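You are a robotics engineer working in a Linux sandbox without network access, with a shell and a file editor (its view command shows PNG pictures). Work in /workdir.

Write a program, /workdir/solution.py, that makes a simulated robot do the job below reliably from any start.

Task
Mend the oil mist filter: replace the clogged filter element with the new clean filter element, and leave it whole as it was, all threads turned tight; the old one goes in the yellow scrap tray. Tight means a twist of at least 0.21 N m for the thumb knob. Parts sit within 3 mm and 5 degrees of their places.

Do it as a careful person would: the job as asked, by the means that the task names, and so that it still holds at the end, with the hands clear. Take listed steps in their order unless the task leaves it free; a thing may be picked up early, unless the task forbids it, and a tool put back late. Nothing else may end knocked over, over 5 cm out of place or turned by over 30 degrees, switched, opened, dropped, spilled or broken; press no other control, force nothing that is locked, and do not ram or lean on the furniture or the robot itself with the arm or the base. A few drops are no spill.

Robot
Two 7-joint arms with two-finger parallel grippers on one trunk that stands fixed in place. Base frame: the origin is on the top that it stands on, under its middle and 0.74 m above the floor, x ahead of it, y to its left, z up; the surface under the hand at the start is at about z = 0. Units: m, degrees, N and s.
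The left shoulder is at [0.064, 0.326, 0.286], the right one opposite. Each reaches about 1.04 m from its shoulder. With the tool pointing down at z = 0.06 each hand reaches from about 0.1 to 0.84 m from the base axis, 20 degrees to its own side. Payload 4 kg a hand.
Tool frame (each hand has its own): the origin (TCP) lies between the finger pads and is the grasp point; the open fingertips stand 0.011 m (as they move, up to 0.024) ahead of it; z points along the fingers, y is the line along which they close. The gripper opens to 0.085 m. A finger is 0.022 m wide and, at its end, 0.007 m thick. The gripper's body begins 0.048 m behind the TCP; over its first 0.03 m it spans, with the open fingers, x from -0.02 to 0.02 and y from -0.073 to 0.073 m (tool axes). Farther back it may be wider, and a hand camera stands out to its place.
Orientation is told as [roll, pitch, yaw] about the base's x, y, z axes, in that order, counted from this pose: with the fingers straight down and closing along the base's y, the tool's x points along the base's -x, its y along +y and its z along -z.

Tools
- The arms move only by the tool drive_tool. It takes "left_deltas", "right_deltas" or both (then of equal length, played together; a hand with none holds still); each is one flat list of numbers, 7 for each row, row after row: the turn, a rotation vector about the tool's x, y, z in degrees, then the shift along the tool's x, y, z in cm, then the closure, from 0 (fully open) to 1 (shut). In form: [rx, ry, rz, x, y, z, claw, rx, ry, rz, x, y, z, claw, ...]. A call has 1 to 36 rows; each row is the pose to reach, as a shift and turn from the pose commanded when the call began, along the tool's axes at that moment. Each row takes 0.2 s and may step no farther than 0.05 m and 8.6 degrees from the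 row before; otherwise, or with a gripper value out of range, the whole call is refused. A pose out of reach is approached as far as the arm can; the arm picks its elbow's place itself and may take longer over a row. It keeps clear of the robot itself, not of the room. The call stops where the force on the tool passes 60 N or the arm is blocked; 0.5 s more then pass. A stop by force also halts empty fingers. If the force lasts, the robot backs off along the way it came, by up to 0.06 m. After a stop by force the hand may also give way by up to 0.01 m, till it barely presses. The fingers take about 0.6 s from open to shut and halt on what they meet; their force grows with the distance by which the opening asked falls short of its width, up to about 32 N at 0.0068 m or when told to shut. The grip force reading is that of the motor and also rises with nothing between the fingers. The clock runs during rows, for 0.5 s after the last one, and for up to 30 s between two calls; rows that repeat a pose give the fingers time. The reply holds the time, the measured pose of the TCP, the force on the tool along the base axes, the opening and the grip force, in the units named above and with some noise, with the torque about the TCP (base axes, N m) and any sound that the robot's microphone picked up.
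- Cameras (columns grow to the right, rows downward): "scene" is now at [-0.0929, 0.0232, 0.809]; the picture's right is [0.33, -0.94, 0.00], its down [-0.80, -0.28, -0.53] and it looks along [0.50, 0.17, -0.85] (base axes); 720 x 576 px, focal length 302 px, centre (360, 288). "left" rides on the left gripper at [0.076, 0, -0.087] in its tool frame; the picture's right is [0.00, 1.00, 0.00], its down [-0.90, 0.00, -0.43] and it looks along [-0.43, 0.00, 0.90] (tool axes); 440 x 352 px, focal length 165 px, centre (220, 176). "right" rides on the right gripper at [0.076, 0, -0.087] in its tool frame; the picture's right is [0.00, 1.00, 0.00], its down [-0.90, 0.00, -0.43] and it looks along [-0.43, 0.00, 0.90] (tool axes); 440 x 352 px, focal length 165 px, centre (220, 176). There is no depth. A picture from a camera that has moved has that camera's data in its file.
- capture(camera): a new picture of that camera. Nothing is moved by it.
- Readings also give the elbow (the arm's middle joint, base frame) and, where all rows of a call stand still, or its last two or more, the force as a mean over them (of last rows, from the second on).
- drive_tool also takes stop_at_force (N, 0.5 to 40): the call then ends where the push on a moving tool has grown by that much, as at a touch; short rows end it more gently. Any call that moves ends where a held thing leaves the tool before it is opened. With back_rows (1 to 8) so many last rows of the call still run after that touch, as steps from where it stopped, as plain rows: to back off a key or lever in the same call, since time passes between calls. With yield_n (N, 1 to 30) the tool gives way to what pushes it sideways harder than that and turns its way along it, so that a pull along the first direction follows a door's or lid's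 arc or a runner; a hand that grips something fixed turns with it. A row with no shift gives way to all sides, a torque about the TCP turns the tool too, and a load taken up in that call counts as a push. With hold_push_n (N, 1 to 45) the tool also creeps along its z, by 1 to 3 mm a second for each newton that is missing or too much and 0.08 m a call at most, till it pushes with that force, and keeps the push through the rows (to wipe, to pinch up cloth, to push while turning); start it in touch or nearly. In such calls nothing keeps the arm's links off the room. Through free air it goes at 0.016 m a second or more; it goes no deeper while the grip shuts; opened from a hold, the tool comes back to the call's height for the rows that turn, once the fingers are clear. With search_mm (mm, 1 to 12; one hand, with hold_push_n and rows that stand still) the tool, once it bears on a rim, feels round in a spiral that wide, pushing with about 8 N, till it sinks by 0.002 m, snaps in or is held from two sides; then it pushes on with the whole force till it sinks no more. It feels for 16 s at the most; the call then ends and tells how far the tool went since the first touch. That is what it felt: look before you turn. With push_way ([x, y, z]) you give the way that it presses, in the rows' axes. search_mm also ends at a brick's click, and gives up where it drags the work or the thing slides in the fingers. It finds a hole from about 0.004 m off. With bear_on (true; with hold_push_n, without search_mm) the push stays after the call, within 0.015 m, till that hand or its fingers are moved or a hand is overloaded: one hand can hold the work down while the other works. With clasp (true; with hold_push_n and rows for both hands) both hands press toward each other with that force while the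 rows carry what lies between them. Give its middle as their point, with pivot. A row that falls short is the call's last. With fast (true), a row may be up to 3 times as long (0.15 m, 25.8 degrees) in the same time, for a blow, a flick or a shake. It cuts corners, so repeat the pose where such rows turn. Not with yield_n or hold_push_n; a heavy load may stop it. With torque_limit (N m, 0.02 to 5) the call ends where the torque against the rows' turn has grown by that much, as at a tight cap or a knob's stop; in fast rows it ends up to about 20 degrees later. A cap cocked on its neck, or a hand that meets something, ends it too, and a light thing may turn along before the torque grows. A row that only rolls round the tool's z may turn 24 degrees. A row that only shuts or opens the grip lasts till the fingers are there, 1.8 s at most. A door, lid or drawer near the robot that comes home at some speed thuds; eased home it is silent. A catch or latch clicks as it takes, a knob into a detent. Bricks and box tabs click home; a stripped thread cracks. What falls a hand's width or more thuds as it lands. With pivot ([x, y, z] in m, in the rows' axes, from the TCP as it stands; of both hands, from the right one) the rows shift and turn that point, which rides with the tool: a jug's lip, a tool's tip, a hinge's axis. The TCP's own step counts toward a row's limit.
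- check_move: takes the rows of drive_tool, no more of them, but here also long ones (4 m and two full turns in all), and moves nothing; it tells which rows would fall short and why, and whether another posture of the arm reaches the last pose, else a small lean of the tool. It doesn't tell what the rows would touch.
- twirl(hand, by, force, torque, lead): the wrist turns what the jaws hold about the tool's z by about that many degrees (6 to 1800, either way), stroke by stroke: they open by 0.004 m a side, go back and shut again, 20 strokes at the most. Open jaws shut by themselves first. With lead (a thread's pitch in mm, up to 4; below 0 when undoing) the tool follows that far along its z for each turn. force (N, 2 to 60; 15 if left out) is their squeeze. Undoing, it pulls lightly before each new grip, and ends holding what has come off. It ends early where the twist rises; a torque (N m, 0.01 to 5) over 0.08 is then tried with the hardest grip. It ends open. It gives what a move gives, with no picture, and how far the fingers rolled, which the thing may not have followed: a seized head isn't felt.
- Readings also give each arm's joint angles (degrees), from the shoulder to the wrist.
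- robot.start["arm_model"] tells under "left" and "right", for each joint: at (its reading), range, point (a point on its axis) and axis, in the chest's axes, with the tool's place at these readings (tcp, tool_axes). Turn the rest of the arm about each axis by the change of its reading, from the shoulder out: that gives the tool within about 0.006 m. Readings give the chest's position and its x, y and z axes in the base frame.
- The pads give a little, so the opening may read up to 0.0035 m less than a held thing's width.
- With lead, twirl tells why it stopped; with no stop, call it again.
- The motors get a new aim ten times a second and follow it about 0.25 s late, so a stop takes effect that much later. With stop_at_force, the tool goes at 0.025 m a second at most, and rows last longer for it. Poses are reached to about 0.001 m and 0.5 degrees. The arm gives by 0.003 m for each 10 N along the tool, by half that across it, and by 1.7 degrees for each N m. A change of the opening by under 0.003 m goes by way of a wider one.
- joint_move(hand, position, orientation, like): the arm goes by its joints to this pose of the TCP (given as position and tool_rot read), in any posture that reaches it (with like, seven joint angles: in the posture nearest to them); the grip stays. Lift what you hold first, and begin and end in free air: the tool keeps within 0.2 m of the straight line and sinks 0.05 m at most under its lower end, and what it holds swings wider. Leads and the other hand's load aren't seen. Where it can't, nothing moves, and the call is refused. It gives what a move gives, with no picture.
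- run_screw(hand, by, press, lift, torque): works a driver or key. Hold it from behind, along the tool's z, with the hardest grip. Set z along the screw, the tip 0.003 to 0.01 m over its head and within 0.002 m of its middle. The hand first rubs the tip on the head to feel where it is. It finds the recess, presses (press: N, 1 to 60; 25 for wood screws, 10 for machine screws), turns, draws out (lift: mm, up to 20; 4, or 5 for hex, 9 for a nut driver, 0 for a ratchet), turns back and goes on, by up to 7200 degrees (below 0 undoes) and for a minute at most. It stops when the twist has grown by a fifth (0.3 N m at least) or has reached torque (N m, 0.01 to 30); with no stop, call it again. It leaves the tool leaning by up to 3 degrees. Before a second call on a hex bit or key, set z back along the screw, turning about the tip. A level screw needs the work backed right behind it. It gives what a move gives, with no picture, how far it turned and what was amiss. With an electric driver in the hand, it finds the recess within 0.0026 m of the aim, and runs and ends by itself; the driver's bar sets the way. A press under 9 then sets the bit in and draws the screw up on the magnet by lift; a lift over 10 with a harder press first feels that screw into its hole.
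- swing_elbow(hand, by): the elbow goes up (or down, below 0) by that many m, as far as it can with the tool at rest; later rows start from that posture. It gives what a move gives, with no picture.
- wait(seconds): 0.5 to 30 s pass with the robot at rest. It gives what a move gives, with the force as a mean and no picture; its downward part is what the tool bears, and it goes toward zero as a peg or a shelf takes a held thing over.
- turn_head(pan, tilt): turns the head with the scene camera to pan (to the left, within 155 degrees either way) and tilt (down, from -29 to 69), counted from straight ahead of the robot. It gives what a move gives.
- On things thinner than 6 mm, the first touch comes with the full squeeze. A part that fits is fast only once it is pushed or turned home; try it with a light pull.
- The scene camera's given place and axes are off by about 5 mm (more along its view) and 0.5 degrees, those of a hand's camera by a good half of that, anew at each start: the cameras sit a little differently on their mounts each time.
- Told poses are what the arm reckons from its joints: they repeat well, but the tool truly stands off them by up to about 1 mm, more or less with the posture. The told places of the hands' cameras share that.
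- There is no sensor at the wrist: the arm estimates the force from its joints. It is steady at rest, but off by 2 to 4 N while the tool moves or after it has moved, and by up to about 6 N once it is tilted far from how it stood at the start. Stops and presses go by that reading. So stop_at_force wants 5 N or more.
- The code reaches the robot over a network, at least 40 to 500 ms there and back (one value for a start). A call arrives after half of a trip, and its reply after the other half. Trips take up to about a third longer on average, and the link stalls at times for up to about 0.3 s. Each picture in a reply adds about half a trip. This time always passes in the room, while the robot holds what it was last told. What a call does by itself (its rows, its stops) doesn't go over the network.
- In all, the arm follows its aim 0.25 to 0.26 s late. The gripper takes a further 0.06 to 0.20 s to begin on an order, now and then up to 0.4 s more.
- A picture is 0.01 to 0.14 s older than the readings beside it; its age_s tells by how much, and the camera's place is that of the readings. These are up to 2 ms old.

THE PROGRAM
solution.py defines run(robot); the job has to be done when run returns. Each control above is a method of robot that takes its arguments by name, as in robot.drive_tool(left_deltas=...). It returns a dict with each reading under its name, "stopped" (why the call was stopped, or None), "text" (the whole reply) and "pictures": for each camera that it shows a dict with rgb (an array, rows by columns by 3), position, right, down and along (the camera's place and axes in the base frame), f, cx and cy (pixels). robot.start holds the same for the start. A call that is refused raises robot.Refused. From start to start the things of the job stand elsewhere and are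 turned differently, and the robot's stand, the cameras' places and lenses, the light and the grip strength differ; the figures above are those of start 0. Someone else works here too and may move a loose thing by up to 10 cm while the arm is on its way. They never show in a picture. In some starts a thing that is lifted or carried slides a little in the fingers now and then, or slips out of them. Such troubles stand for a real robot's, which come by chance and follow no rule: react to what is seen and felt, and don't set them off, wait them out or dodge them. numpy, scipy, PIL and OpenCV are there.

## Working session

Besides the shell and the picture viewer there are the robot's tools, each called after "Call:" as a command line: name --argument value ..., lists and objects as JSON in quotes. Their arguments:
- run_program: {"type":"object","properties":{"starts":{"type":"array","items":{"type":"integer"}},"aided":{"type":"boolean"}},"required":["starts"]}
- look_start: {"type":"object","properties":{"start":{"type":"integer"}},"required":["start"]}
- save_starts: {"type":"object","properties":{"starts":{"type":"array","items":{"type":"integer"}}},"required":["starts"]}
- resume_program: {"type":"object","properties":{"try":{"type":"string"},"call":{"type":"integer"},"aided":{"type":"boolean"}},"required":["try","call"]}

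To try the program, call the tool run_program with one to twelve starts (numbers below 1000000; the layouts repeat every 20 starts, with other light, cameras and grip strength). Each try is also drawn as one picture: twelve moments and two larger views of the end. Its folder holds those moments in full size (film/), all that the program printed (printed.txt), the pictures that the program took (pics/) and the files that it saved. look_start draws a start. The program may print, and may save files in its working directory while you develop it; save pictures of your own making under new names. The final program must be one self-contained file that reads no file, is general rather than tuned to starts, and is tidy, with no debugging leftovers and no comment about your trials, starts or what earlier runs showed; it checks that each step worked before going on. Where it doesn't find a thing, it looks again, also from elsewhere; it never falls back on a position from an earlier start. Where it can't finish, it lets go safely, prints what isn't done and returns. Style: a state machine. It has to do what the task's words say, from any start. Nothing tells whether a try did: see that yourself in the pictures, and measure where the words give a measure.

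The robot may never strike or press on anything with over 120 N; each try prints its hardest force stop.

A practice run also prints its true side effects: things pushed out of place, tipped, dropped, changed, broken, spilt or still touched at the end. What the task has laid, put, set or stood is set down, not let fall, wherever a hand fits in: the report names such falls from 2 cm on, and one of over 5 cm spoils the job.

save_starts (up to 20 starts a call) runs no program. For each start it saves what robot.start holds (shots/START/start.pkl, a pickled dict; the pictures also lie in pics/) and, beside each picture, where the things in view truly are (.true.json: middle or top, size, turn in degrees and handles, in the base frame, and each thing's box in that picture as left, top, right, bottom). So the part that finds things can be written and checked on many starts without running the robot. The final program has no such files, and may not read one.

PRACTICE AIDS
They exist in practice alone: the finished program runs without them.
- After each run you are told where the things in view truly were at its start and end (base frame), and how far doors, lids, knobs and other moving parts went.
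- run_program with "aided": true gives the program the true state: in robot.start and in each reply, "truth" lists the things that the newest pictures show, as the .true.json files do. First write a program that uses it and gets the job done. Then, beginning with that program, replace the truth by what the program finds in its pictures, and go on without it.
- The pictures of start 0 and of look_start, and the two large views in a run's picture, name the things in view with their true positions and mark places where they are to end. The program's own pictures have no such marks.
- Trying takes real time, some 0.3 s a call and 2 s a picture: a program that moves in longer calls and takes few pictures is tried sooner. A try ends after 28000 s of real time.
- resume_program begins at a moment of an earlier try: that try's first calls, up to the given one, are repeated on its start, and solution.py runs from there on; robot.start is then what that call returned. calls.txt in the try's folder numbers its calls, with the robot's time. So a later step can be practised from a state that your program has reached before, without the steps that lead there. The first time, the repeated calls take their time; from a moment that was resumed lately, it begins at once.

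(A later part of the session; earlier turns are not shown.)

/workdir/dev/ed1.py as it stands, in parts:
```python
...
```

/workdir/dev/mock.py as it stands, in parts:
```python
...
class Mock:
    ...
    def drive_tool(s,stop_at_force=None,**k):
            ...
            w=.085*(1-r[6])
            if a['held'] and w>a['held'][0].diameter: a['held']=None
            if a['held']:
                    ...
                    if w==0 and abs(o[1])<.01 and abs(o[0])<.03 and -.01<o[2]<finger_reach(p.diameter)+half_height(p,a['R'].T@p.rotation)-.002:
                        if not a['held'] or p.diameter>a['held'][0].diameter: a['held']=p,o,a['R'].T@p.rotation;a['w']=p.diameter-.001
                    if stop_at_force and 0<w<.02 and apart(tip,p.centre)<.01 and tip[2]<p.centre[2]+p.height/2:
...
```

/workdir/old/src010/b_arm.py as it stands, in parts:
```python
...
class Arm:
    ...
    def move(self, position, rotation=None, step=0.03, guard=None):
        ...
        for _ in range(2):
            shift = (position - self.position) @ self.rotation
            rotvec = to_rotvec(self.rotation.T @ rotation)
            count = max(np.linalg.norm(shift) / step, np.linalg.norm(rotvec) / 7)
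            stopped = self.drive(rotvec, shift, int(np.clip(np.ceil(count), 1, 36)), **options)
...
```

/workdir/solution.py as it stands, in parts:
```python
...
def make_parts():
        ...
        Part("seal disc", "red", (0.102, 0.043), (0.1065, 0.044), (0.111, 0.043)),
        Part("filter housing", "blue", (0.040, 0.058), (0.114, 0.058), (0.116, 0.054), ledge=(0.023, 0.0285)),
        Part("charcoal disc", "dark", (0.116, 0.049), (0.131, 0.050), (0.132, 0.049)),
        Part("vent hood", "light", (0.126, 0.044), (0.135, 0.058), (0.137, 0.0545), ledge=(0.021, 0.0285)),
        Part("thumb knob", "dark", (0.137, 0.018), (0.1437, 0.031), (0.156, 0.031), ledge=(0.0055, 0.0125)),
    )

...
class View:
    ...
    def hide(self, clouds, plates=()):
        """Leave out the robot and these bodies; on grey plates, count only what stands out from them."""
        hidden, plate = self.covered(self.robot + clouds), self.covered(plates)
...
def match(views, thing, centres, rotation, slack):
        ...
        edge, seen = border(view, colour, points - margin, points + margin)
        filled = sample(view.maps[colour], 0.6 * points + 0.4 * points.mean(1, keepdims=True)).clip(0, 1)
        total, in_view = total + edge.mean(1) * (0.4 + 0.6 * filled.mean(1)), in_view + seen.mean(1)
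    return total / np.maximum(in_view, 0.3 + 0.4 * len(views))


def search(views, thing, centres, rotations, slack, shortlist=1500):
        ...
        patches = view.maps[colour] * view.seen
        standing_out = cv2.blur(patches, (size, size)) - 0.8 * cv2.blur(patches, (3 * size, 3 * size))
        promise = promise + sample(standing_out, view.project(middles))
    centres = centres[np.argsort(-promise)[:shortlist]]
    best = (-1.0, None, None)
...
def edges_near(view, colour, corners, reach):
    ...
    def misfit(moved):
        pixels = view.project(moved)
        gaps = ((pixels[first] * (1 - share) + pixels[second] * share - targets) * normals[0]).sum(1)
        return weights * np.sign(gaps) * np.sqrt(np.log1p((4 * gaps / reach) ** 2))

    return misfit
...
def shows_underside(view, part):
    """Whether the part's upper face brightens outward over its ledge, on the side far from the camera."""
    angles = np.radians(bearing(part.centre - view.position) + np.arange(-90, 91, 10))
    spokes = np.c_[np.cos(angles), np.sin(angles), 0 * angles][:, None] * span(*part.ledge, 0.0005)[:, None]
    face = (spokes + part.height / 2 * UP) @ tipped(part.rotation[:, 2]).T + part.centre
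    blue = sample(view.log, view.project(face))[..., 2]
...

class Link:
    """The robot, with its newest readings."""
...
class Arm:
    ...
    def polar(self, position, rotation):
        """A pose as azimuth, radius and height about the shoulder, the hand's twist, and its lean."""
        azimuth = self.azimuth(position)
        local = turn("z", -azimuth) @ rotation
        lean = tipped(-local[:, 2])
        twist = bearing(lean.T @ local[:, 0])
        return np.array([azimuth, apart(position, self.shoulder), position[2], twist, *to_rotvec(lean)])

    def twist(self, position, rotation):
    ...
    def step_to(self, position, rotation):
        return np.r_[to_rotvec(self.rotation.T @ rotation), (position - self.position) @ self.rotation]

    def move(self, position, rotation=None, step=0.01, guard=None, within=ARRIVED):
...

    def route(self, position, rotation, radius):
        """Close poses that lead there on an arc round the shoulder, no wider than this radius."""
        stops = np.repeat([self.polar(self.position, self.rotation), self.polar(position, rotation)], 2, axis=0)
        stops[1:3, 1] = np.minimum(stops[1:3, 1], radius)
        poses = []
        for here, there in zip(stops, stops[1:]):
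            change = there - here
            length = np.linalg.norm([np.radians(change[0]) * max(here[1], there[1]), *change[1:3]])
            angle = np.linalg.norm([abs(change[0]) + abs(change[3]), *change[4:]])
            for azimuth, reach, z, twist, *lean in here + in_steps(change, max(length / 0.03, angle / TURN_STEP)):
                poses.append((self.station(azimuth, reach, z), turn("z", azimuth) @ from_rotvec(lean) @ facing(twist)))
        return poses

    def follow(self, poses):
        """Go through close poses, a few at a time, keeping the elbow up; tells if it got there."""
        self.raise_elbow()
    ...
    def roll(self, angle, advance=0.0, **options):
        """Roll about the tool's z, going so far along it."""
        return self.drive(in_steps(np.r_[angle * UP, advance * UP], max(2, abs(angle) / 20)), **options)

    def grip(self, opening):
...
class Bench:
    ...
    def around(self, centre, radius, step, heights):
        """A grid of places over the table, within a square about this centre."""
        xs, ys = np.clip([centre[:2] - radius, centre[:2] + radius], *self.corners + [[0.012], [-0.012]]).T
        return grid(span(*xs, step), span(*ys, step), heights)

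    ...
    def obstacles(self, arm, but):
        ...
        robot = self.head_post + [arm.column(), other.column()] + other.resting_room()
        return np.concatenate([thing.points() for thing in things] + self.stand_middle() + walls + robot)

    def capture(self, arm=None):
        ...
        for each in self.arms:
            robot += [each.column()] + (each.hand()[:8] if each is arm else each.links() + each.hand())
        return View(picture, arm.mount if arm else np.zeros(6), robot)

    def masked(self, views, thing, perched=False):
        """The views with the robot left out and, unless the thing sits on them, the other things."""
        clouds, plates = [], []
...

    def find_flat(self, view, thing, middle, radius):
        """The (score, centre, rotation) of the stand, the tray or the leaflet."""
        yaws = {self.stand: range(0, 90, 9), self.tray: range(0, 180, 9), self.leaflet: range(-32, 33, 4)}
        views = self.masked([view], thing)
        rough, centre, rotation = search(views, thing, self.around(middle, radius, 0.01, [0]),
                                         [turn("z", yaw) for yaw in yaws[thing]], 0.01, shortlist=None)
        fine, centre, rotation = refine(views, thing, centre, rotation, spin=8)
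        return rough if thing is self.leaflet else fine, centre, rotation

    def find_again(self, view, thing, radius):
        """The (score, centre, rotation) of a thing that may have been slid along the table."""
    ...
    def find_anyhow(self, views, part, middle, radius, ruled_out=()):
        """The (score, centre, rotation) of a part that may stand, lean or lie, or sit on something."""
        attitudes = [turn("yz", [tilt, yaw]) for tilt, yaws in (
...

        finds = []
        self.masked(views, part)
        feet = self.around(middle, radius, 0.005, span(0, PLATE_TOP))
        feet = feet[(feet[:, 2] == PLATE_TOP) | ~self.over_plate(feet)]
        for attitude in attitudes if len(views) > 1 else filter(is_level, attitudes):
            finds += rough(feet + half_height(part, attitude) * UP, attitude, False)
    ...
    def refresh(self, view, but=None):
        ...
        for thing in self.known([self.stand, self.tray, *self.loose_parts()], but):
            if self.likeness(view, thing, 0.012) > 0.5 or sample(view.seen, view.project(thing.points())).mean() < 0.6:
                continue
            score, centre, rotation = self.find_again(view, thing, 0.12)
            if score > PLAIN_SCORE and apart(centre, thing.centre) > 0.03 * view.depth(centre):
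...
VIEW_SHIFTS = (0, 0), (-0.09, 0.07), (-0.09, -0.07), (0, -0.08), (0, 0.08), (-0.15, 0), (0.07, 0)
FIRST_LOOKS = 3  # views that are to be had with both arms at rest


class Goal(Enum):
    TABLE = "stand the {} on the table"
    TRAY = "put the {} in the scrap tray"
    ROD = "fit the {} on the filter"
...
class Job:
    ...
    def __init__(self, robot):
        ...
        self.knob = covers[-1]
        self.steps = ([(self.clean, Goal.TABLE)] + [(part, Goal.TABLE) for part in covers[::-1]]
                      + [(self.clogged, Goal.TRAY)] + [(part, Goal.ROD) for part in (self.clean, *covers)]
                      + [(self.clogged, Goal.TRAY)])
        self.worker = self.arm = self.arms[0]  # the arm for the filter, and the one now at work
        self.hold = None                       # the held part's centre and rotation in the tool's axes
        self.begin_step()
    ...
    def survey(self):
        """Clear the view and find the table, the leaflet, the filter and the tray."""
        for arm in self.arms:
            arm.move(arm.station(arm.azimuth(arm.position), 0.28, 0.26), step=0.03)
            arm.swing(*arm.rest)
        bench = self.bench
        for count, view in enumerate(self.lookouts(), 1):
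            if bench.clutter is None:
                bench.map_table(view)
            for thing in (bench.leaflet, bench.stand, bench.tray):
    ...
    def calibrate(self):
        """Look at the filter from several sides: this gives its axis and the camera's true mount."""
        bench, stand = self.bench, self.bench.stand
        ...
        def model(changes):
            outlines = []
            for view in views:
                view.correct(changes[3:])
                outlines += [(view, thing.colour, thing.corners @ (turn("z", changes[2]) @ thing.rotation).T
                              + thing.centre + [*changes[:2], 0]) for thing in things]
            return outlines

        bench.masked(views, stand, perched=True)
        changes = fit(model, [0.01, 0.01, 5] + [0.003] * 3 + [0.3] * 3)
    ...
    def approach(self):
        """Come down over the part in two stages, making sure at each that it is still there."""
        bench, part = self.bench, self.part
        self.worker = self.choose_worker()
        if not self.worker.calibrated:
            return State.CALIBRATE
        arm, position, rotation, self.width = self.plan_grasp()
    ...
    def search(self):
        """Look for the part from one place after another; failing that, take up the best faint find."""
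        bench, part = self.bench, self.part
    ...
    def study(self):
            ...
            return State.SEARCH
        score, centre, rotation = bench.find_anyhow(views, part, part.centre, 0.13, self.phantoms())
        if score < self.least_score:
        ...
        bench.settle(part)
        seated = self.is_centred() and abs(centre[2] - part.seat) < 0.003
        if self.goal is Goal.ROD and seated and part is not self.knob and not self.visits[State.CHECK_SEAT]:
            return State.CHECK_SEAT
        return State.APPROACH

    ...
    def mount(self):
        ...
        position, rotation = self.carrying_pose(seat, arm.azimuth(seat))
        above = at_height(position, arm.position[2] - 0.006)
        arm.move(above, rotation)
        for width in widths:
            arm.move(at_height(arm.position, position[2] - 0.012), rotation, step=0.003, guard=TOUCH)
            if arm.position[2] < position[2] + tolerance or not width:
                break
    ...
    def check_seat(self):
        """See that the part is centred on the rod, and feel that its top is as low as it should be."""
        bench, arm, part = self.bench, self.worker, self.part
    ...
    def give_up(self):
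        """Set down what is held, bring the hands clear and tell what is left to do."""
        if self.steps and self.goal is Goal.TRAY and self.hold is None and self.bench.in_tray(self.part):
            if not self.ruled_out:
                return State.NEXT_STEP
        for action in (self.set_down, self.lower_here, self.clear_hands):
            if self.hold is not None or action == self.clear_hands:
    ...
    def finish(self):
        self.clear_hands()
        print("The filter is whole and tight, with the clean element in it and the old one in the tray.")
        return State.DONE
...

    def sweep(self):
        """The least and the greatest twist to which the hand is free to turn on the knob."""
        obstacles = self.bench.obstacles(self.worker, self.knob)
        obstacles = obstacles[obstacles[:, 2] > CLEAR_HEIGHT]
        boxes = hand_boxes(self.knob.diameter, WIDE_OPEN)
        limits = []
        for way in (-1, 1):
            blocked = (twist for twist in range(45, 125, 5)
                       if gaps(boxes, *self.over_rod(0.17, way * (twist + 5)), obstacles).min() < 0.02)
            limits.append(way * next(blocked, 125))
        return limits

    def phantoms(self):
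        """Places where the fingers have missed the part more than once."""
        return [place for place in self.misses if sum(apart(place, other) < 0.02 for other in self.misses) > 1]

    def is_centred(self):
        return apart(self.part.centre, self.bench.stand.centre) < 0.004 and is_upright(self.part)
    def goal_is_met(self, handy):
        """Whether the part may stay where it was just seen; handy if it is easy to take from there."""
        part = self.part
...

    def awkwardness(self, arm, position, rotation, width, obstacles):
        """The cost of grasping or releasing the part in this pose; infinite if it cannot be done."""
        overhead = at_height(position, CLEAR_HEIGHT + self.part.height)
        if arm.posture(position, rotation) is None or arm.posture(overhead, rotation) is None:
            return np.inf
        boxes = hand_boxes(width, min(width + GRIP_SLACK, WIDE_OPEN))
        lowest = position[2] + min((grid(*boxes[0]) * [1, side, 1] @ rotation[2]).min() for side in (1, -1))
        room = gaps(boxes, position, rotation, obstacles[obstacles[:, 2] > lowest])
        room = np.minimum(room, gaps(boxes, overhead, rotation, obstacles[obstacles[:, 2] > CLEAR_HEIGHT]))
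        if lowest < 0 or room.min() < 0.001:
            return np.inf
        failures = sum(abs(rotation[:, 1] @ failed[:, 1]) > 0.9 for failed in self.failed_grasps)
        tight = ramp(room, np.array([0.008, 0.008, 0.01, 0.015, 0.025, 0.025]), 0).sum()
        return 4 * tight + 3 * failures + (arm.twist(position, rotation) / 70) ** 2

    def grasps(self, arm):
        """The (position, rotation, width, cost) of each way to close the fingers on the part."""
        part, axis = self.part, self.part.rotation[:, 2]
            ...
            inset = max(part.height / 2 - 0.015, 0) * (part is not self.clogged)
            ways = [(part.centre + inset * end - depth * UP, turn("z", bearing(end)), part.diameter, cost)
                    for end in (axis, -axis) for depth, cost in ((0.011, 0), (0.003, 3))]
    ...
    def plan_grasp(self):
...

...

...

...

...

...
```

```bash
cd /workdir; export OMP_NUM_THREADS=1; python - <<'E'
import sys;sys.path.insert(0,'dev')
from ed1 import *
sub(A,[
('''(0.116, 0.054), ledge=(0.023, 0.0285)),''','''(0.116, 0.054),
             ledge=(0.023, 0.0285)),'''),
('''(0.137, 0.0545), ledge=(0.021, 0.0285)),''','''(0.137, 0.0545),
             ledge=(0.021, 0.0285)),'''),
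('''(0.156, 0.031), ledge=(0.0055, 0.0125)),''','''(0.156, 0.031),
             ledge=(0.0055, 0.0125)),'''),
('''"""Leave out the robot and these bodies; on grey plates, count only what stands out from them."""''','''"""Leave out the robot and these bodies; on grey plates, count only what stands out."""'''),
('''        filled = sample(view.maps[colour], 0.6 * points + 0.4 * points.mean(1, keepdims=True)).clip(0, 1)
        total, in_view = total + edge.mean(1) * (0.4 + 0.6 * filled.mean(1)), in_view + seen.mean(1)
''','''        filled = sample(view.maps[colour], 0.6 * points + 0.4 * points.mean(1, keepdims=True))
        total += edge.mean(1) * (0.4 + 0.6 * filled.clip(0, 1).mean(1))
        in_view += seen.mean(1)
'''),
('''        standing_out = cv2.blur(patches, (size, size)) - 0.8 * cv2.blur(patches, (3 * size, 3 * size))
        promise = promise + sample(standing_out, view.project(middles))
''','''        near, wide = (cv2.blur(patches, (width, width)) for width in (size, 3 * size))
        promise += sample(near - 0.8 * wide, view.project(middles))
'''),
('''        gaps = ((pixels[first] * (1 - share) + pixels[second] * share - targets) * normals[0]).sum(1)
        return weights * np.sign(gaps) * np.sqrt(np.log1p((4 * gaps / reach) ** 2))
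''','''        drawn = pixels[first] * (1 - share) + pixels[second] * share
        errors = ((drawn - targets) * normals[0]).sum(1)
        return weights * np.sign(errors) * np.sqrt(np.log1p((4 * errors / reach) ** 2))
'''),
('''"""Whether the part's upper face brightens outward over its ledge, on the side far from the camera."""''','''"""Whether the far side of the part's upper face brightens outward, as over a ledge."""'''),
('''    spokes = np.c_[np.cos(angles), np.sin(angles), 0 * angles][:, None] * span(*part.ledge, 0.0005)[:, None]
''','''    outward = np.c_[np.cos(angles), np.sin(angles), 0 * angles]
    spokes = outward[:, None] * span(*part.ledge, 0.0005)[:, None]
'''),
])
sub(B,[
('''"""A pose as azimuth, radius and height about the shoulder, the hand's twist, and its lean."""
        azimuth = self.azimuth(position)
''','''"""A pose as azimuth, radius and height about the shoulder, then twist and lean."""
        azimuth, radius = self.azimuth(position), apart(position, self.shoulder)
'''),
('''        return np.array([azimuth, apart(position, self.shoulder), position[2], twist, *to_rotvec(lean)])
''','''        return np.array([azimuth, radius, position[2], twist, *to_rotvec(lean)])

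    def from_polar(self, azimuth, radius, z, twist, *lean):
        rotation = turn("z", azimuth) @ from_rotvec(lean) @ facing(twist)
        return self.station(azimuth, radius, z), rotation
'''),
('''        return np.r_[to_rotvec(self.rotation.T @ rotation), (position - self.position) @ self.rotation]
''','''        shift = (position - self.position) @ self.rotation
        return np.r_[to_rotvec(self.rotation.T @ rotation), shift]
'''),
('''        return self.drive(in_steps(np.r_[angle * UP, advance * UP], max(2, abs(angle) / 20)), **options)
''','''        steps = in_steps(np.r_[angle * UP, advance * UP], max(2, abs(angle) / 20))
        return self.drive(steps, **options)
'''),
('''class Link:''','''def open_hand_room(position, rotation, obstacles):
    return gaps(hand_boxes(WIDE_OPEN, WIDE_OPEN), position, rotation, obstacles).min()


def above(points, z):
    return points[points[:, 2] > z]


class Link:'''),
])
meth(B,'route','''
    def route(self, position, rotation, radius):
        """Close poses that lead there on an arc round the shoulder, no wider than this radius."""
        ends = [self.polar(self.position, self.rotation), self.polar(position, rotation)]
        stops = np.repeat(ends, 2, axis=0)
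        stops[1:3, 1] = np.minimum(stops[1:3, 1], radius)
        poses = []
        for here, there in zip(stops, stops[1:]):
            change = there - here
            length = np.linalg.norm([np.radians(change[0]) * max(here[1], there[1]), *change[1:3]])
            angle = np.linalg.norm([abs(change[0]) + abs(change[3]), *change[4:]])
            count = max(length / 0.03, angle / TURN_STEP)
            poses += [self.from_polar(*here + step) for step in in_steps(change, count)]
        return poses
''')
sub(C,[
('''        xs, ys = np.clip([centre[:2] - radius, centre[:2] + radius], *self.corners + [[0.012], [-0.012]]).T
''','''        limits = self.corners + [[0.012], [-0.012]]
        xs, ys = np.clip([centre[:2] - radius, centre[:2] + radius], *limits).T
'''),
('''        return np.concatenate([thing.points() for thing in things] + self.stand_middle() + walls + robot)
''','''        clouds = [thing.points() for thing in things] + self.stand_middle()
        return np.concatenate(clouds + walls + robot)
'''),
('''            robot += [each.column()] + (each.hand()[:8] if each is arm else each.links() + each.hand())
''','''            robot.append(each.column())
            robot += each.hand()[:8] if each is arm else each.links() + each.hand()
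'''),
('''"""The views with the robot left out and, unless the thing sits on them, the other things."""''','''"""The views without the robot and, unless the thing sits on them, the other things."""'''),
('''"""The (score, centre, rotation) of a part that may stand, lean or lie, or sit on something."""''','''"""The (score, centre, rotation) of a part that may stand, lean, lie or sit on something."""'''),
('''            if self.likeness(view, thing, 0.012) > 0.5 or sample(view.seen, view.project(thing.points())).mean() < 0.6:
                continue
''','''            still_there = self.likeness(view, thing, 0.012) > 0.5
            if still_there or sample(view.seen, view.project(thing.points())).mean() < 0.6:
                continue
'''),
('''        self.steps = ([(self.clean, Goal.TABLE)] + [(part, Goal.TABLE) for part in covers[::-1]]
                      + [(self.clogged, Goal.TRAY)] + [(part, Goal.ROD) for part in (self.clean, *covers)]
                      + [(self.clogged, Goal.TRAY)])
''','''        take_down = [(part, Goal.TABLE) for part in (self.clean, *reversed(covers))]
        build_up = [(part, Goal.ROD) for part in (self.clean, *covers)]
        scrap = [(self.clogged, Goal.TRAY)]
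        self.steps = take_down + scrap + build_up + scrap  # the last one is a check
'''),
('''# the held part's centre and rotation in the tool's axes''','''# the held part's pose in the tool's axes'''),
('''"""Look at the filter from several sides: this gives its axis and the camera's true mount."""''','''"""Look at the filter from several sides, for its axis and the camera's true mount."""'''),
('''            outlines = []
            for view in views:
                view.correct(changes[3:])
                outlines += [(view, thing.colour, thing.corners @ (turn("z", changes[2]) @ thing.rotation).T
                              + thing.centre + [*changes[:2], 0]) for thing in things]
            return outlines
''','''            outlines = []
            for view in views:
                view.correct(changes[3:])
                for thing in things:
                    turned = thing.corners @ (turn("z", changes[2]) @ thing.rotation).T
                    outlines.append((view, thing.colour, turned + thing.centre + [*changes[:2], 0]))
            return outlines
'''),
('''"""Look for the part from one place after another; failing that, take up the best faint find."""''','''"""Look for the part from one place after another; at last, take up the best faint find."""'''),
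('''        finds = []
        for view in self.lookouts() if len(self.ruled_out) < 5 else ():
            bench.refresh(view, but=part)
            finds.append(bench.find_anyhow([view], part, *in_sight(view), self.ruled_out + self.phantoms()))
''','''        finds, ruled_out = [], self.ruled_out + self.phantoms()
        for view in self.lookouts() if len(self.ruled_out) < 5 else ():
            bench.refresh(view, but=part)
            finds.append(bench.find_anyhow([view], part, *in_sight(view), ruled_out))
'''),
('''        seated = self.is_centred() and abs(centre[2] - part.seat) < 0.003
        if self.goal is Goal.ROD and seated and part is not self.knob and not self.visits[State.CHECK_SEAT]:
            return State.CHECK_SEAT
''','''        if apart(centre, middle) > 0.07 and not is_level(part.rotation):
            return State.STUDY
        seated = part is not self.knob and self.is_centred() and abs(centre[2] - part.seat) < 0.003
        if self.goal is Goal.ROD and seated and not self.visits[State.CHECK_SEAT]:
            return State.CHECK_SEAT
'''),
('''        bench, part = self.bench, self.part
        self.ruled_out.append(part.centre)
        arm, stations = self.viewpoints(part.centre)
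''','''        bench, part, middle = self.bench, self.part, self.part.centre
        self.ruled_out.append(middle)
        arm, stations = self.viewpoints(middle)
'''),
('''bench.find_anyhow(views, part, part.centre, 0.13, self.phantoms())''','''bench.find_anyhow(views, part, middle, 0.13, self.phantoms())'''),
('''        above = at_height(position, arm.position[2] - 0.006)
        arm.move(above, rotation)
        for width in widths:
            arm.move(at_height(arm.position, position[2] - 0.012), rotation, step=0.003, guard=TOUCH)
''','''        arm.move(at_height(position, arm.position[2] - 0.006), rotation)
        for width in widths:
            past_seat = at_height(arm.position, position[2] - 0.012)
            arm.move(past_seat, rotation, step=0.003, guard=TOUCH)
'''),
('''"""See that the part is centred on the rod, and feel that its top is as low as it should be."""''','''"""See that the part is centred on the rod, and feel that its top is at its height."""'''),
('''        if self.steps and self.goal is Goal.TRAY and self.hold is None and self.bench.in_tray(self.part):
            if not self.ruled_out:
                return State.NEXT_STEP
''','''        in_view = self.steps and self.hold is None and not self.ruled_out
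        if in_view and self.goal is Goal.TRAY and self.bench.in_tray(self.part):
            return State.NEXT_STEP
'''),
('''print("The filter is whole and tight, with the clean element in it and the old one in the tray.")''','''print("The filter is whole and tight, with the clean element; the old one is in the tray.")'''),
('''        return [place for place in self.misses if sum(apart(place, other) < 0.02 for other in self.misses) > 1]
''','''        return [place for place in self.misses
                if sum(apart(place, other) < 0.02 for other in self.misses) > 1]
'''),
('''"""Whether the part may stay where it was just seen; handy if it is easy to take from there."""''','''"""Whether the part may stay where it was just seen; handy if it is easy to take there."""'''),
('''            ways = [(part.centre + inset * end - depth * UP, turn("z", bearing(end)), part.diameter, cost)
                    for end in (axis, -axis) for depth, cost in ((0.011, 0), (0.003, 3))]
            upward = unit(UP - axis[2] * axis)
            ways += [(part.centre, pointing(upward, np.cross(end, UP)), part.height, 7) for end in (axis, -axis)]
''','''            upward, ways = unit(UP - axis[2] * axis), []
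            for end in (axis, -axis):
                tips, frame = part.centre + inset * end, turn("z", bearing(end))
                ways += [(tips - 0.011 * UP, frame, part.diameter, 0),
                         (tips - 0.003 * UP, frame, part.diameter, 3),
                         (part.centre, pointing(upward, np.cross(end, UP)), part.height, 7)]
'''),
('''            detour = 3 * (arm is not self.worker) + 9 * (self.goal is Goal.TRAY and not self.bench.tray_spots(arm))
''','''            short_of_tray = self.goal is Goal.TRAY and not self.bench.tray_spots(arm)
            detour = 3 * (arm is not self.worker) + 9 * short_of_tray
'''),
('''"""The tool's pose that has the held part's middle at centre, and its axis upright or level."""''','''"""The tool's pose that has the held part's middle at centre, its axis upright or level."""'''),
('''        spots = [spot for spot in bench.free_spots(part, self.worker) if 0.2 < apart(spot, arm.shoulder) < 0.68]
''','''        spots = [spot for spot in bench.free_spots(part, self.worker)
                 if 0.2 < apart(spot, arm.shoulder) < 0.68]
'''),
('''            poses = [self.carrying_pose(centre, arm.azimuth(spot) + twist) for twist in range(-120, 121, 20)]
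''','''            poses = [self.carrying_pose(centre, arm.azimuth(spot) + twist)
                     for twist in range(-120, 121, 20)]
'''),
('''            poses = [(middle + turn("z", azimuth) @ [*shift, 0], facing(azimuth)) for shift in VIEW_SHIFTS]
            poses = [pose for pose in sorted(poses, key=behind_filter) if self.can_visit(arm, *pose, obstacles)]
''','''            places = [middle + turn("z", azimuth) @ [*shift, 0] for shift in VIEW_SHIFTS]
            poses = sorted(((place, facing(azimuth)) for place in places), key=behind_filter)
            poses = [pose for pose in poses if self.can_visit(arm, *pose, obstacles)]
'''),
('''                and gaps(hand_boxes(WIDE_OPEN, WIDE_OPEN), position, rotation, obstacles).min() > 0.015
''','''                and open_hand_room(position, rotation, obstacles) > 0.015
'''),
('''        obstacles = self.bench.obstacles(arm, self.part)
        obstacles = obstacles[obstacles[:, 2] > CLEAR_HEIGHT]
        boxes = hand_boxes(WIDE_OPEN, WIDE_OPEN)
''','''        obstacles = above(self.bench.obstacles(arm, self.part), CLEAR_HEIGHT)
'''),
('''np.array([gaps(boxes, *pose, obstacles).min() for pose in poses])''','''np.array([open_hand_room(*pose, obstacles) for pose in poses])'''),
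('''"""Go round the shoulder to high over a pose, drawing the hand in as far as the way needs."""''','''"""Go round the shoulder to high over a pose, with the hand drawn in as the way needs."""'''),
('''"""Views of the table: from the head, from the hands at rest, then from many other places."""''','''"""Views of the table: from the head, from the hands at rest, then from other places."""'''),
('''        right, left = self.arms
        for arm, azimuth, radius in ((right, 45, 0.35), (right, 65, 0.45), (right, 65, 0.62), (right, 45, 0.52),
                                     (right, 10, 0.55), (right, 10, 0.25), (left, -55, 0.3), (left, -10, 0.26),
                                     (left, 40, 0.26), (left, 80, 0.26), (left, 40, 0.5)):
            pose = arm.station(azimuth, radius, 0.22), facing(azimuth)
            if self.can_visit(arm, *pose, self.bench.obstacles(arm, self.part)):
                self.travel(arm, *pose)
                yield self.bench.capture(arm)
''','''        for arm in self.arms:
            for azimuth, radius in LOOKOUTS[arm.side]:
                pose = arm.station(azimuth, radius, 0.22), facing(azimuth)
                if self.can_visit(arm, *pose, self.bench.obstacles(arm, self.part)):
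                    self.travel(arm, *pose)
                    yield self.bench.capture(arm)
'''),
('''FIRST_LOOKS = 3  # views that are to be had with both arms at rest
''','''FIRST_LOOKS = 3  # views that are to be had with both arms at rest
LOOKOUTS = {     # further places to look from, as azimuth and radius about the shoulder
    "right": ((45, 0.35), (65, 0.45), (65, 0.62), (45, 0.52), (10, 0.55), (10, 0.25)),
    "left": ((-55, 0.3), (-10, 0.26), (40, 0.26), (80, 0.26), (40, 0.5)),
}
'''),
('''        arm.move(position + (0.006 + min(2 * half_height(self.part, self.part.rotation), 0.036)) * UP, rotation)
        if arm.move(position, rotation, step=0.004, guard=8) and arm.position[2] > position[2] + 0.003:
''','''        depth = min(2 * half_height(self.part, self.part.rotation), 0.036)
        arm.move(position + (depth + 0.006) * UP, rotation)
        touched = arm.move(position, rotation, step=0.004, guard=8)
        if touched and arm.position[2] > position[2] + 0.003:
'''),
])
meth(C,'find_flat','''
    def find_flat(self, view, thing, middle, radius):
        """The (score, centre, rotation) of the stand, the tray or the leaflet."""
        yaws = {self.stand: (0, 90, 9), self.tray: (0, 180, 9), self.leaflet: (-32, 33, 4)}
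        rotations = [turn("z", yaw) for yaw in range(*yaws[thing])]
        views, centres = self.masked([view], thing), self.around(middle, radius, 0.01, [0])
        rough, centre, rotation = search(views, thing, centres, rotations, 0.01, shortlist=None)
        fine, centre, rotation = refine(views, thing, centre, rotation, spin=8)
        return rough if thing is self.leaflet else fine, centre, rotation
''')
meth(C,'sweep','''
    def sweep(self):
        """The least and the greatest twist to which the hand is free to turn on the knob."""
        obstacles = above(self.bench.obstacles(self.worker, self.knob), CLEAR_HEIGHT)
        limits = []
        for way in (-1, 1):
            blocked = (twist for twist in range(45, 125, 5)
                       if open_hand_room(*self.over_rod(0.17, way * (twist + 5)), obstacles) < 0.02)
            limits.append(way * next(blocked, 125))
        return limits
''')
meth(C,'awkwardness','''
    def awkwardness(self, arm, position, rotation, width, obstacles):
        """The cost of grasping or releasing the part in this pose; infinite if it is impossible."""
        overhead = at_height(position, CLEAR_HEIGHT + self.part.height)
        if arm.posture(position, rotation) is None or arm.posture(overhead, rotation) is None:
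            return np.inf
        boxes = hand_boxes(width, min(width + GRIP_SLACK, WIDE_OPEN))
        tips = np.concatenate([grid(*boxes[0]) * [1, side, 1] for side in (1, -1)])
        lowest = position[2] + (tips @ rotation[2]).min()
        room = np.minimum(gaps(boxes, position, rotation, above(obstacles, lowest)),
                          gaps(boxes, overhead, rotation, above(obstacles, CLEAR_HEIGHT)))
        if lowest < 0 or room.min() < 0.001:
            return np.inf
        failures = sum(abs(rotation[:, 1] @ failed[:, 1]) > 0.9 for failed in self.failed_grasps)
        tight = ramp(room, np.array([0.008, 0.008, 0.01, 0.015, 0.025, 0.025]), 0).sum()
        return 4 * tight + 3 * failures + (arm.twist(position, rotation) / 70) ** 2
''')
meth(C,'rise','''
    def rise(self, arm, guard=None):
        top = at_height(arm.position, self.safe_height(arm))
        if arm.position[2] < top[2] - 0.003 and arm.move(top, step=0.03, guard=guard, within=0.02):
            raise Mishap("the hand is held down")
''')
E
dev/mk.sh; awk 'length>100 {print FNR": "$0}' solution.py; python -m pyflakes solution.py 2>&1 | head; sed -n 80,120p dev/mock.py
```

```text
built
python3.13: No module named pyflakes
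        if camera=='scene': pic=dict(s.scene);size=(576,720)
        else:
            a=s.A[camera];R=a['R'];size=(352,440)
            pic=dict(position=a['p']+R@[.076,0,-.087],right=R[:,1],down=R@[-.903,0,-.43],along=R@[-.43,0,.903],f=165.3,cx=220,cy=176)
        v=View.__new__(View);v.position=np.array(pic['position']);v.axes=np.array([pic[k] for k in('right','down','along')]);v.focal=pic['f'];v.middle=np.array([pic['cx'],pic['cy']])-.5
        im=np.full((size[0]*3,size[1]*3,3),(150,145,143),np.uint8)
        def paint(c,col):
            c=c[v.depth(c)>.02]
            if len(c)>2: cv2.fillConvexPoly(im,cv2.convexHull(np.round(v.project(c)*3+1).astype(np.int32)),col)
        paint(grid(span(-.1,.75,.03),span(-.42,.78,.03),[0]),(170,133,90));paint(s.board,(120,92,60));paint(s.board[1::2],(205,167,115))
        paint(s.leaf.points(),COL['pale']);paint(s.stand.points(),COL['grey']);paint(s.tray.points(),COL['yellow']);paint(lathe((.016,.066),(.04,.066))+s.stand.centre,COL['pale']);paint(lathe((.04,.052),(.046,.052))+s.stand.centre,(45,45,45))
        for p in sorted(s.parts,key=lambda p:p.centre[2]+p.height/2):
            paint(p.points(),COL[p.colour])
            if p is s.parts[1] and on_end(p.rotation): paint(p.points(),(125,88,45));paint(p.looks(p.rotation)[1]@p.rotation.T+p.centre,(35,20,5))
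        pic['rgb']=cv2.resize(im,size[::-1],interpolation=cv2.INTER_AREA)
        return s.reply(pictures={camera:pic})
def go(n,faults=()):
    m=Mock(n,faults);j=Job(m);tr=[];t=time.time()
    for st in State:
        if st is not State.DONE:
            def w(f=getattr(j,st.name.lower()),st=st): tr.append(st.name.lower());return f()
            setattr(j,st.name.lower(),w)
    try: j.run()
    except Exception: traceback.print_exc()
    ok=all(np.linalg.norm(p.centre-at_height(m.stand.centre,p.seat))<.003 and (p.rotation[2,2]>.99 or p is m.parts[0]) for p in m.parts if p is not m.parts[1]) and apart(m.parts[1].centre,m.tray.centre)<.03
    print(n,faults,'OK' if ok else 'FAIL',m.n,'calls',m.jm,'jm',round(time.time()-t),'s',' '.join(tr).replace('approach grasp lift','agl').replace(' next_step',' |'),flush=True)
if __name__=='__main__':
    for n in sys.argv[1:]: go(int(n))
```

```bash
cd /workdir; export OMP_NUM_THREADS=1; cat > /tmp/m2.py <<'E'
import sys;sys.path.insert(0,'/workdir/dev')
from mock import *
go(4,[('knob',np.array([.1,.05,0]),[0,0]),('housing',np.array([-.02,.25,0]),[90,30]),('clogged',np.array([.0,-.13,0]),[90,70])])
go(7,[('seal',np.array([-.1,.35,0]),[0,0]),('charcoal',np.array([.02,.15,0]),[90,10])])
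E
(timeout 500 python -W ignore /tmp/m2.py > /tmp/m2.txt 2>&1 &); timeout 500 python -W ignore dev/mock.py 0 1 2 14; sleep 45; cat /tmp/m2.txt
```

```text
The filter is whole and tight, with the clean element; the old one is in the tray.
0 () OK 344 calls 2 jm 13 s survey calibrate search study agl set_down | approach unscrew lift set_down | agl set_down | agl set_down | agl set_down | agl set_down | agl set_down | agl mount check_seat | agl mount check_seat | agl mount check_seat | agl mount check_seat | agl mount check_seat | agl mount tighten check_seat | approach | finish
The filter is whole and tight, with the clean element; the old one is in the tray.
1 () OK 365 calls 2 jm 14 s survey calibrate search study agl turn_up set_down | approach unscrew lift set_down | agl set_down | agl set_down | agl set_down | agl set_down | agl set_down | agl mount check_seat | agl mount check_seat | agl mount check_seat | agl mount check_seat | agl mount check_seat | agl mount tighten check_seat | approach | finish
The filter is whole and tight, with the clean element; the old one is in the tray.
2 () OK 345 calls 2 jm 13 s survey calibrate search study agl set_down | approach unscrew lift set_down | agl set_down | agl set_down | agl set_down | agl set_down | agl set_down | agl mount check_seat | agl mount check_seat | agl mount check_seat | agl mount check_seat | agl mount check_seat | agl mount tighten check_seat | approach | finish
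The filter is whole and tight, with the clean element; the old one is in the tray.
14 () OK 382 calls 2 jm 15 s survey calibrate search study agl set_down | approach unscrew lift set_down | agl set_down | agl set_down | agl set_down | agl set_down | agl set_down | agl mount check_seat | agl mount check_seat | agl mount check_seat | agl mount check_seat | agl mount check_seat | agl mount tighten check_seat | approach | finish
In lift: a part left the fingers
In lift: a part left the fingers
In lift: a part left the fingers
In grasp: the clogged filter element is not in the fingers
In grasp: the clogged filter element is not in the fingers
In study: this was tried too often
Not done: put the clogged filter element in the scrap tray; fit the clean filter element on the filter; fit the seal disc on the filter; fit the filter housing on the filter; fit the charcoal disc on the filter; fit the vent hood on the filter; fit the thumb knob on the filter.
4 [('knob', array([0.1 , 0.05, 0.  ]), [0, 0]), ('housing', array([-0.02,  0.25,  0.  ]), [90, 30]), ('clogged', array([ 0.  , -0.13,  0.  ]), [90, 70])] FAIL 383 calls 2 jm 55 s survey calibrate search study agl set_down | approach unscrew lift recover study approach | agl set_down | agl set_down | agl recover study search study agl turn_up set_down | agl set_down | agl recover study approach study approach grasp recover study approach grasp recover study approach study search study approach study approach study approach study approach study approach study approach study approach study approach study approach study approach study approach give_up
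In lift: a part left the fingers
In lift: a part left the fingers
The filter is whole and tight, with the clean element; the old one is in the tray.
7 [('seal', array([-0.1 ,  0.35,  0.  ]), [0, 0]), ('charcoal', array([0.02, 0.15, 0.  ]), [90, 10])] FAIL 434 calls 2 jm 26 s survey calibrate search study agl set_down | approach unscrew lift set_down | agl set_down | agl recover study search study agl turn_up set_down | agl set_down | agl recover study search study agl set_down | agl set_down | agl mount check_seat | agl mount check_seat | agl mount check_seat | agl mount check_seat | agl mount check_seat | agl mount tighten check_seat | approach | finish
```

```bash
cd /workdir; export OMP_NUM_THREADS=1; python - <<'E'
import sys;sys.path.insert(0,'dev')
from ed1 import *
sub('dev/mock.py',[("            if p is s.parts[1] and on_end(p.rotation):","            if p is s.parts[1] and not on_end(p.rotation): paint(p.points(),(150,118,78));paint(lathe((-.023,.038),(.023,.038))@p.rotation.T+p.centre,COL['brown'])\n            if p is s.parts[1] and on_end(p.rotation):")])
E
cat > /tmp/m2.py <<'E'
import sys;sys.path.insert(0,'/workdir/dev')
from mock import *
f=Bench.find_anyhow
def g(s,v,p,*a):
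    r=f(s,v,p,*a);print('  anyhow',p.name,len(v),round(float(r[0]),2),(r[1]-s.link.robot.parts[s.parts.index(p)].centre).round(3),r[2][:,2].round(2));return r
Bench.find_anyhow=g
f2=Bench.find_again
def g2(s,v,p,*a):
    r=f2(s,v,p,*a)
    if 'clog' in p.name: print('  again',p.name,round(float(r[0]),2),(r[1]-s.link.robot.parts[s.parts.index(p)].centre).round(3))
    return r
Bench.find_again=g2
go(4,[('clogged',np.array([.0,-.13,0]),[90,70])])
E
timeout 500 python -W ignore /tmp/m2.py
```

```text
  anyhow clean filter element 1 0.97 [-0.006 -0.007  0.014] [0. 0. 1.]
  anyhow clean filter element 3 0.77 [ 0.    -0.001 -0.   ] [0. 0. 1.]
In lift: a part left the fingers
  anyhow clogged filter element 3 0.86 [-0.     0.001  0.   ] [0.34 0.94 0.  ]
  again clogged filter element 0.96 [ 0. -0. -0.]
  again clogged filter element 0.99 [-0.  0. -0.]
In grasp: the clogged filter element is not in the fingers
  anyhow clogged filter element 3 0.97 [-0. -0. -0.] [0.34 0.94 0.  ]
  again clogged filter element 0.99 [0. 0. 0.]
  again clogged filter element 0.99 [-0.  0.  0.]
In grasp: the clogged filter element is not in the fingers
  anyhow clogged filter element 3 0.22 [-0.008 -0.022  0.   ] [0.33 0.94 0.  ]
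  anyhow clogged filter element 1 0.88 [-0.012  0.     0.022] [0.39 0.92 0.  ]
  anyhow clogged filter element 3 0.2 [0.007 0.023 0.   ] [0.3  0.95 0.  ]
  anyhow clogged filter element 1 0.37 [-0.043 -0.009  0.023] [0. 0. 1.]
  anyhow clogged filter element 1 0.85 [ 0.007 -0.013  0.016] [0.34 0.94 0.  ]
  anyhow clogged filter element 3 0.2 [-0.009 -0.023  0.   ] [0.36 0.93 0.  ]
  anyhow clogged filter element 1 0.37 [-0.043 -0.009  0.023] [0. 0. 1.]
  anyhow clogged filter element 1 0.36 [ 0.026 -0.053  0.023] [0. 0. 1.]
  anyhow clogged filter element 1 0.0 [-0.13   0.313  0.016] [-0.71  0.71  0.  ]
  anyhow clogged filter element 1 0.27 [0.011 0.004 0.01 ] [ 0.98 -0.17  0.  ]
  anyhow clogged filter element 1 0.5 [-0.028  0.102  0.161] [0.45 0.1  0.89]
  anyhow clogged filter element 3 0.23 [-0.008 -0.022  0.   ] [0.37 0.93 0.  ]
  anyhow clogged filter element 1 0.37 [-0.043 -0.009  0.023] [0. 0. 1.]
  anyhow clogged filter element 1 0.36 [ 0.026 -0.053  0.023] [0. 0. 1.]
  anyhow clogged filter element 1 0.0 [-0.13   0.313  0.016] [-0.71  0.71  0.  ]
  anyhow clogged filter element 1 0.26 [0.01  0.005 0.001] [ 0.99 -0.17  0.  ]
  anyhow clogged filter element 1 0.73 [0.    0.013 0.015] [0.34 0.94 0.  ]
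  anyhow clogged filter element 3 0.26 [0.006 0.018 0.   ] [0.34 0.94 0.  ]
  anyhow clogged filter element 3 0.95 [-0. -0. -0.] [0.34 0.94 0.  ]
  again clogged filter element 0.98 [ 0. -0.  0.]
  again clogged filter element 0.99 [-0.  0.  0.]
In grasp: the clogged filter element is not in the fingers
  anyhow clogged filter element 3 0.97 [-0. -0. -0.] [0.34 0.94 0.  ]
  again clogged filter element 0.98 [0. 0. 0.]
  again clogged filter element 0.99 [-0. -0.  0.]
In grasp: the clogged filter element is not in the fingers
  anyhow clogged filter element 3 0.21 [-0.008 -0.023  0.   ] [0.33 0.94 0.  ]
  anyhow clogged filter element 1 0.88 [-0.012  0.     0.022] [0.39 0.92 0.  ]
  anyhow clogged filter element 3 0.21 [-0.008 -0.022  0.   ] [0.33 0.94 0.  ]
  anyhow clogged filter element 1 0.37 [-0.043 -0.009  0.023] [0. 0. 1.]
  anyhow clogged filter element 1 0.85 [ 0.006 -0.013  0.016] [0.34 0.94 0.  ]
  anyhow clogged filter element 3 0.2 [-0.008 -0.024  0.   ] [0.33 0.95 0.  ]
  anyhow clogged filter element 1 0.37 [-0.043 -0.009  0.023] [0. 0. 1.]
  anyhow clogged filter element 1 0.36 [ 0.026 -0.053  0.023] [0. 0. 1.]
  anyhow clogged filter element 1 0.0 [-0.13   0.313  0.016] [-0.71  0.71  0.  ]
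  anyhow clogged filter element 1 0.25 [0.011 0.004 0.009] [ 0.99 -0.14  0.  ]
  anyhow clogged filter element 1 0.49 [-0.028  0.102  0.161] [0.44 0.09 0.89]
  anyhow clogged filter element 3 0.23 [-0.008 -0.022 -0.   ] [0.37 0.93 0.  ]
  again clogged filter element 0.96 [-0. -0.  0.]
  anyhow clogged filter element 3 0.21 [-0.008 -0.023  0.   ] [0.33 0.94 0.  ]
  anyhow clogged filter element 1 0.88 [-0.012  0.     0.022] [0.39 0.92 0.  ]
  anyhow clogged filter element 3 0.22 [-0.008 -0.022  0.   ] [0.33 0.94 0.  ]
  anyhow clogged filter element 1 0.37 [-0.043 -0.009  0.023] [0. 0. 1.]
  anyhow clogged filter element 1 0.83 [ 0.007 -0.013  0.016] [0.34 0.94 0.  ]
  anyhow clogged filter element 3 0.2 [-0.009 -0.024 -0.   ] [0.37 0.93 0.  ]
  anyhow clogged filter element 1 0.37 [-0.043 -0.009  0.023] [0. 0. 1.]
  anyhow clogged filter element 1 0.36 [ 0.026 -0.053  0.023] [0. 0. 1.]
  anyhow clogged filter element 1 0.0 [-0.13   0.313  0.016] [-0.71  0.71  0.  ]
  anyhow clogged filter element 1 0.21 [0.012 0.004 0.009] [ 0.99 -0.11  0.  ]
  anyhow clogged filter element 1 0.49 [-0.028  0.102  0.161] [0.44 0.1  0.89]
In study: this was tried too often
Not done: put the clogged filter element in the scrap tray; fit the clean filter element on the filter; fit the seal disc on the filter; fit the filter housing on the filter; fit the charcoal disc on the filter; fit the vent hood on the filter; fit the thumb knob on the filter.
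4 [('clogged', array([ 0.  , -0.13,  0.  ]), [90, 70])] FAIL 388 calls 2 jm 64 s survey calibrate search study agl set_down | approach unscrew lift set_down | agl set_down | agl set_down | agl set_down | agl set_down | agl recover study approach grasp recover study approach grasp recover study search study search study search study search study search study approach grasp recover study approach grasp recover study search study search study search study approach study search study search study search give_up
```

```bash
cd /workdir; export OMP_NUM_THREADS=1; python - <<'E'
import sys;sys.path.insert(0,'dev')
from ed1 import *
sub('dev/mock.py',[("a['w']=p.diameter-.001","a['w']=(p.height if abs(a['R'][:,1]@p.rotation[:,2])>.7 else p.diameter)-.001"),("if a['held'] and w>a['held'][0].diameter:","if a['held'] and w>a['w']+.001:"),("(p.rotation[2,2]>.99 or p is m.parts[0])","(p.rotation[2,2]>.99 or not p.ledge and p.rotation[2,2]<-.99)")])
E
timeout 500 python -W ignore /tmp/m2.py | cut -c1-400
```

```text
  anyhow clean filter element 1 0.97 [-0.006 -0.007  0.014] [0. 0. 1.]
  anyhow clean filter element 3 0.77 [ 0.    -0.001 -0.   ] [0. 0. 1.]
In lift: a part left the fingers
  anyhow clogged filter element 3 0.86 [-0.     0.001  0.   ] [0.34 0.94 0.  ]
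  again clogged filter element 0.96 [ 0. -0. -0.]
  again clogged filter element 0.99 [-0.  0. -0.]
  again clogged filter element 1.0 [-0. -0. -0.]
  again clogged filter element 0.93 [-0.  0. -0.]
The filter is whole and tight, with the clean element; the old one is in the tray.
4 [('clogged', array([ 0.  , -0.13,  0.  ]), [90, 70])] OK 363 calls 2 jm 16 s survey calibrate search study agl set_down | approach unscrew lift set_down | agl set_down | agl set_down | agl set_down | agl set_down | agl recover study agl set_down | agl mount check_seat | agl mount check_seat | agl mount check_seat | agl mount check_seat | agl mount check_seat | agl mount tighten check_seat | appr
```

```bash
cd /workdir; dev/mk.sh; grep -n "truth\|open(" solution.py; md5sum solution.py; cp solution.py old/sol015.py
```

```text
built
a6791ac5b6a42249dcb037830115d5ae  solution.py
```

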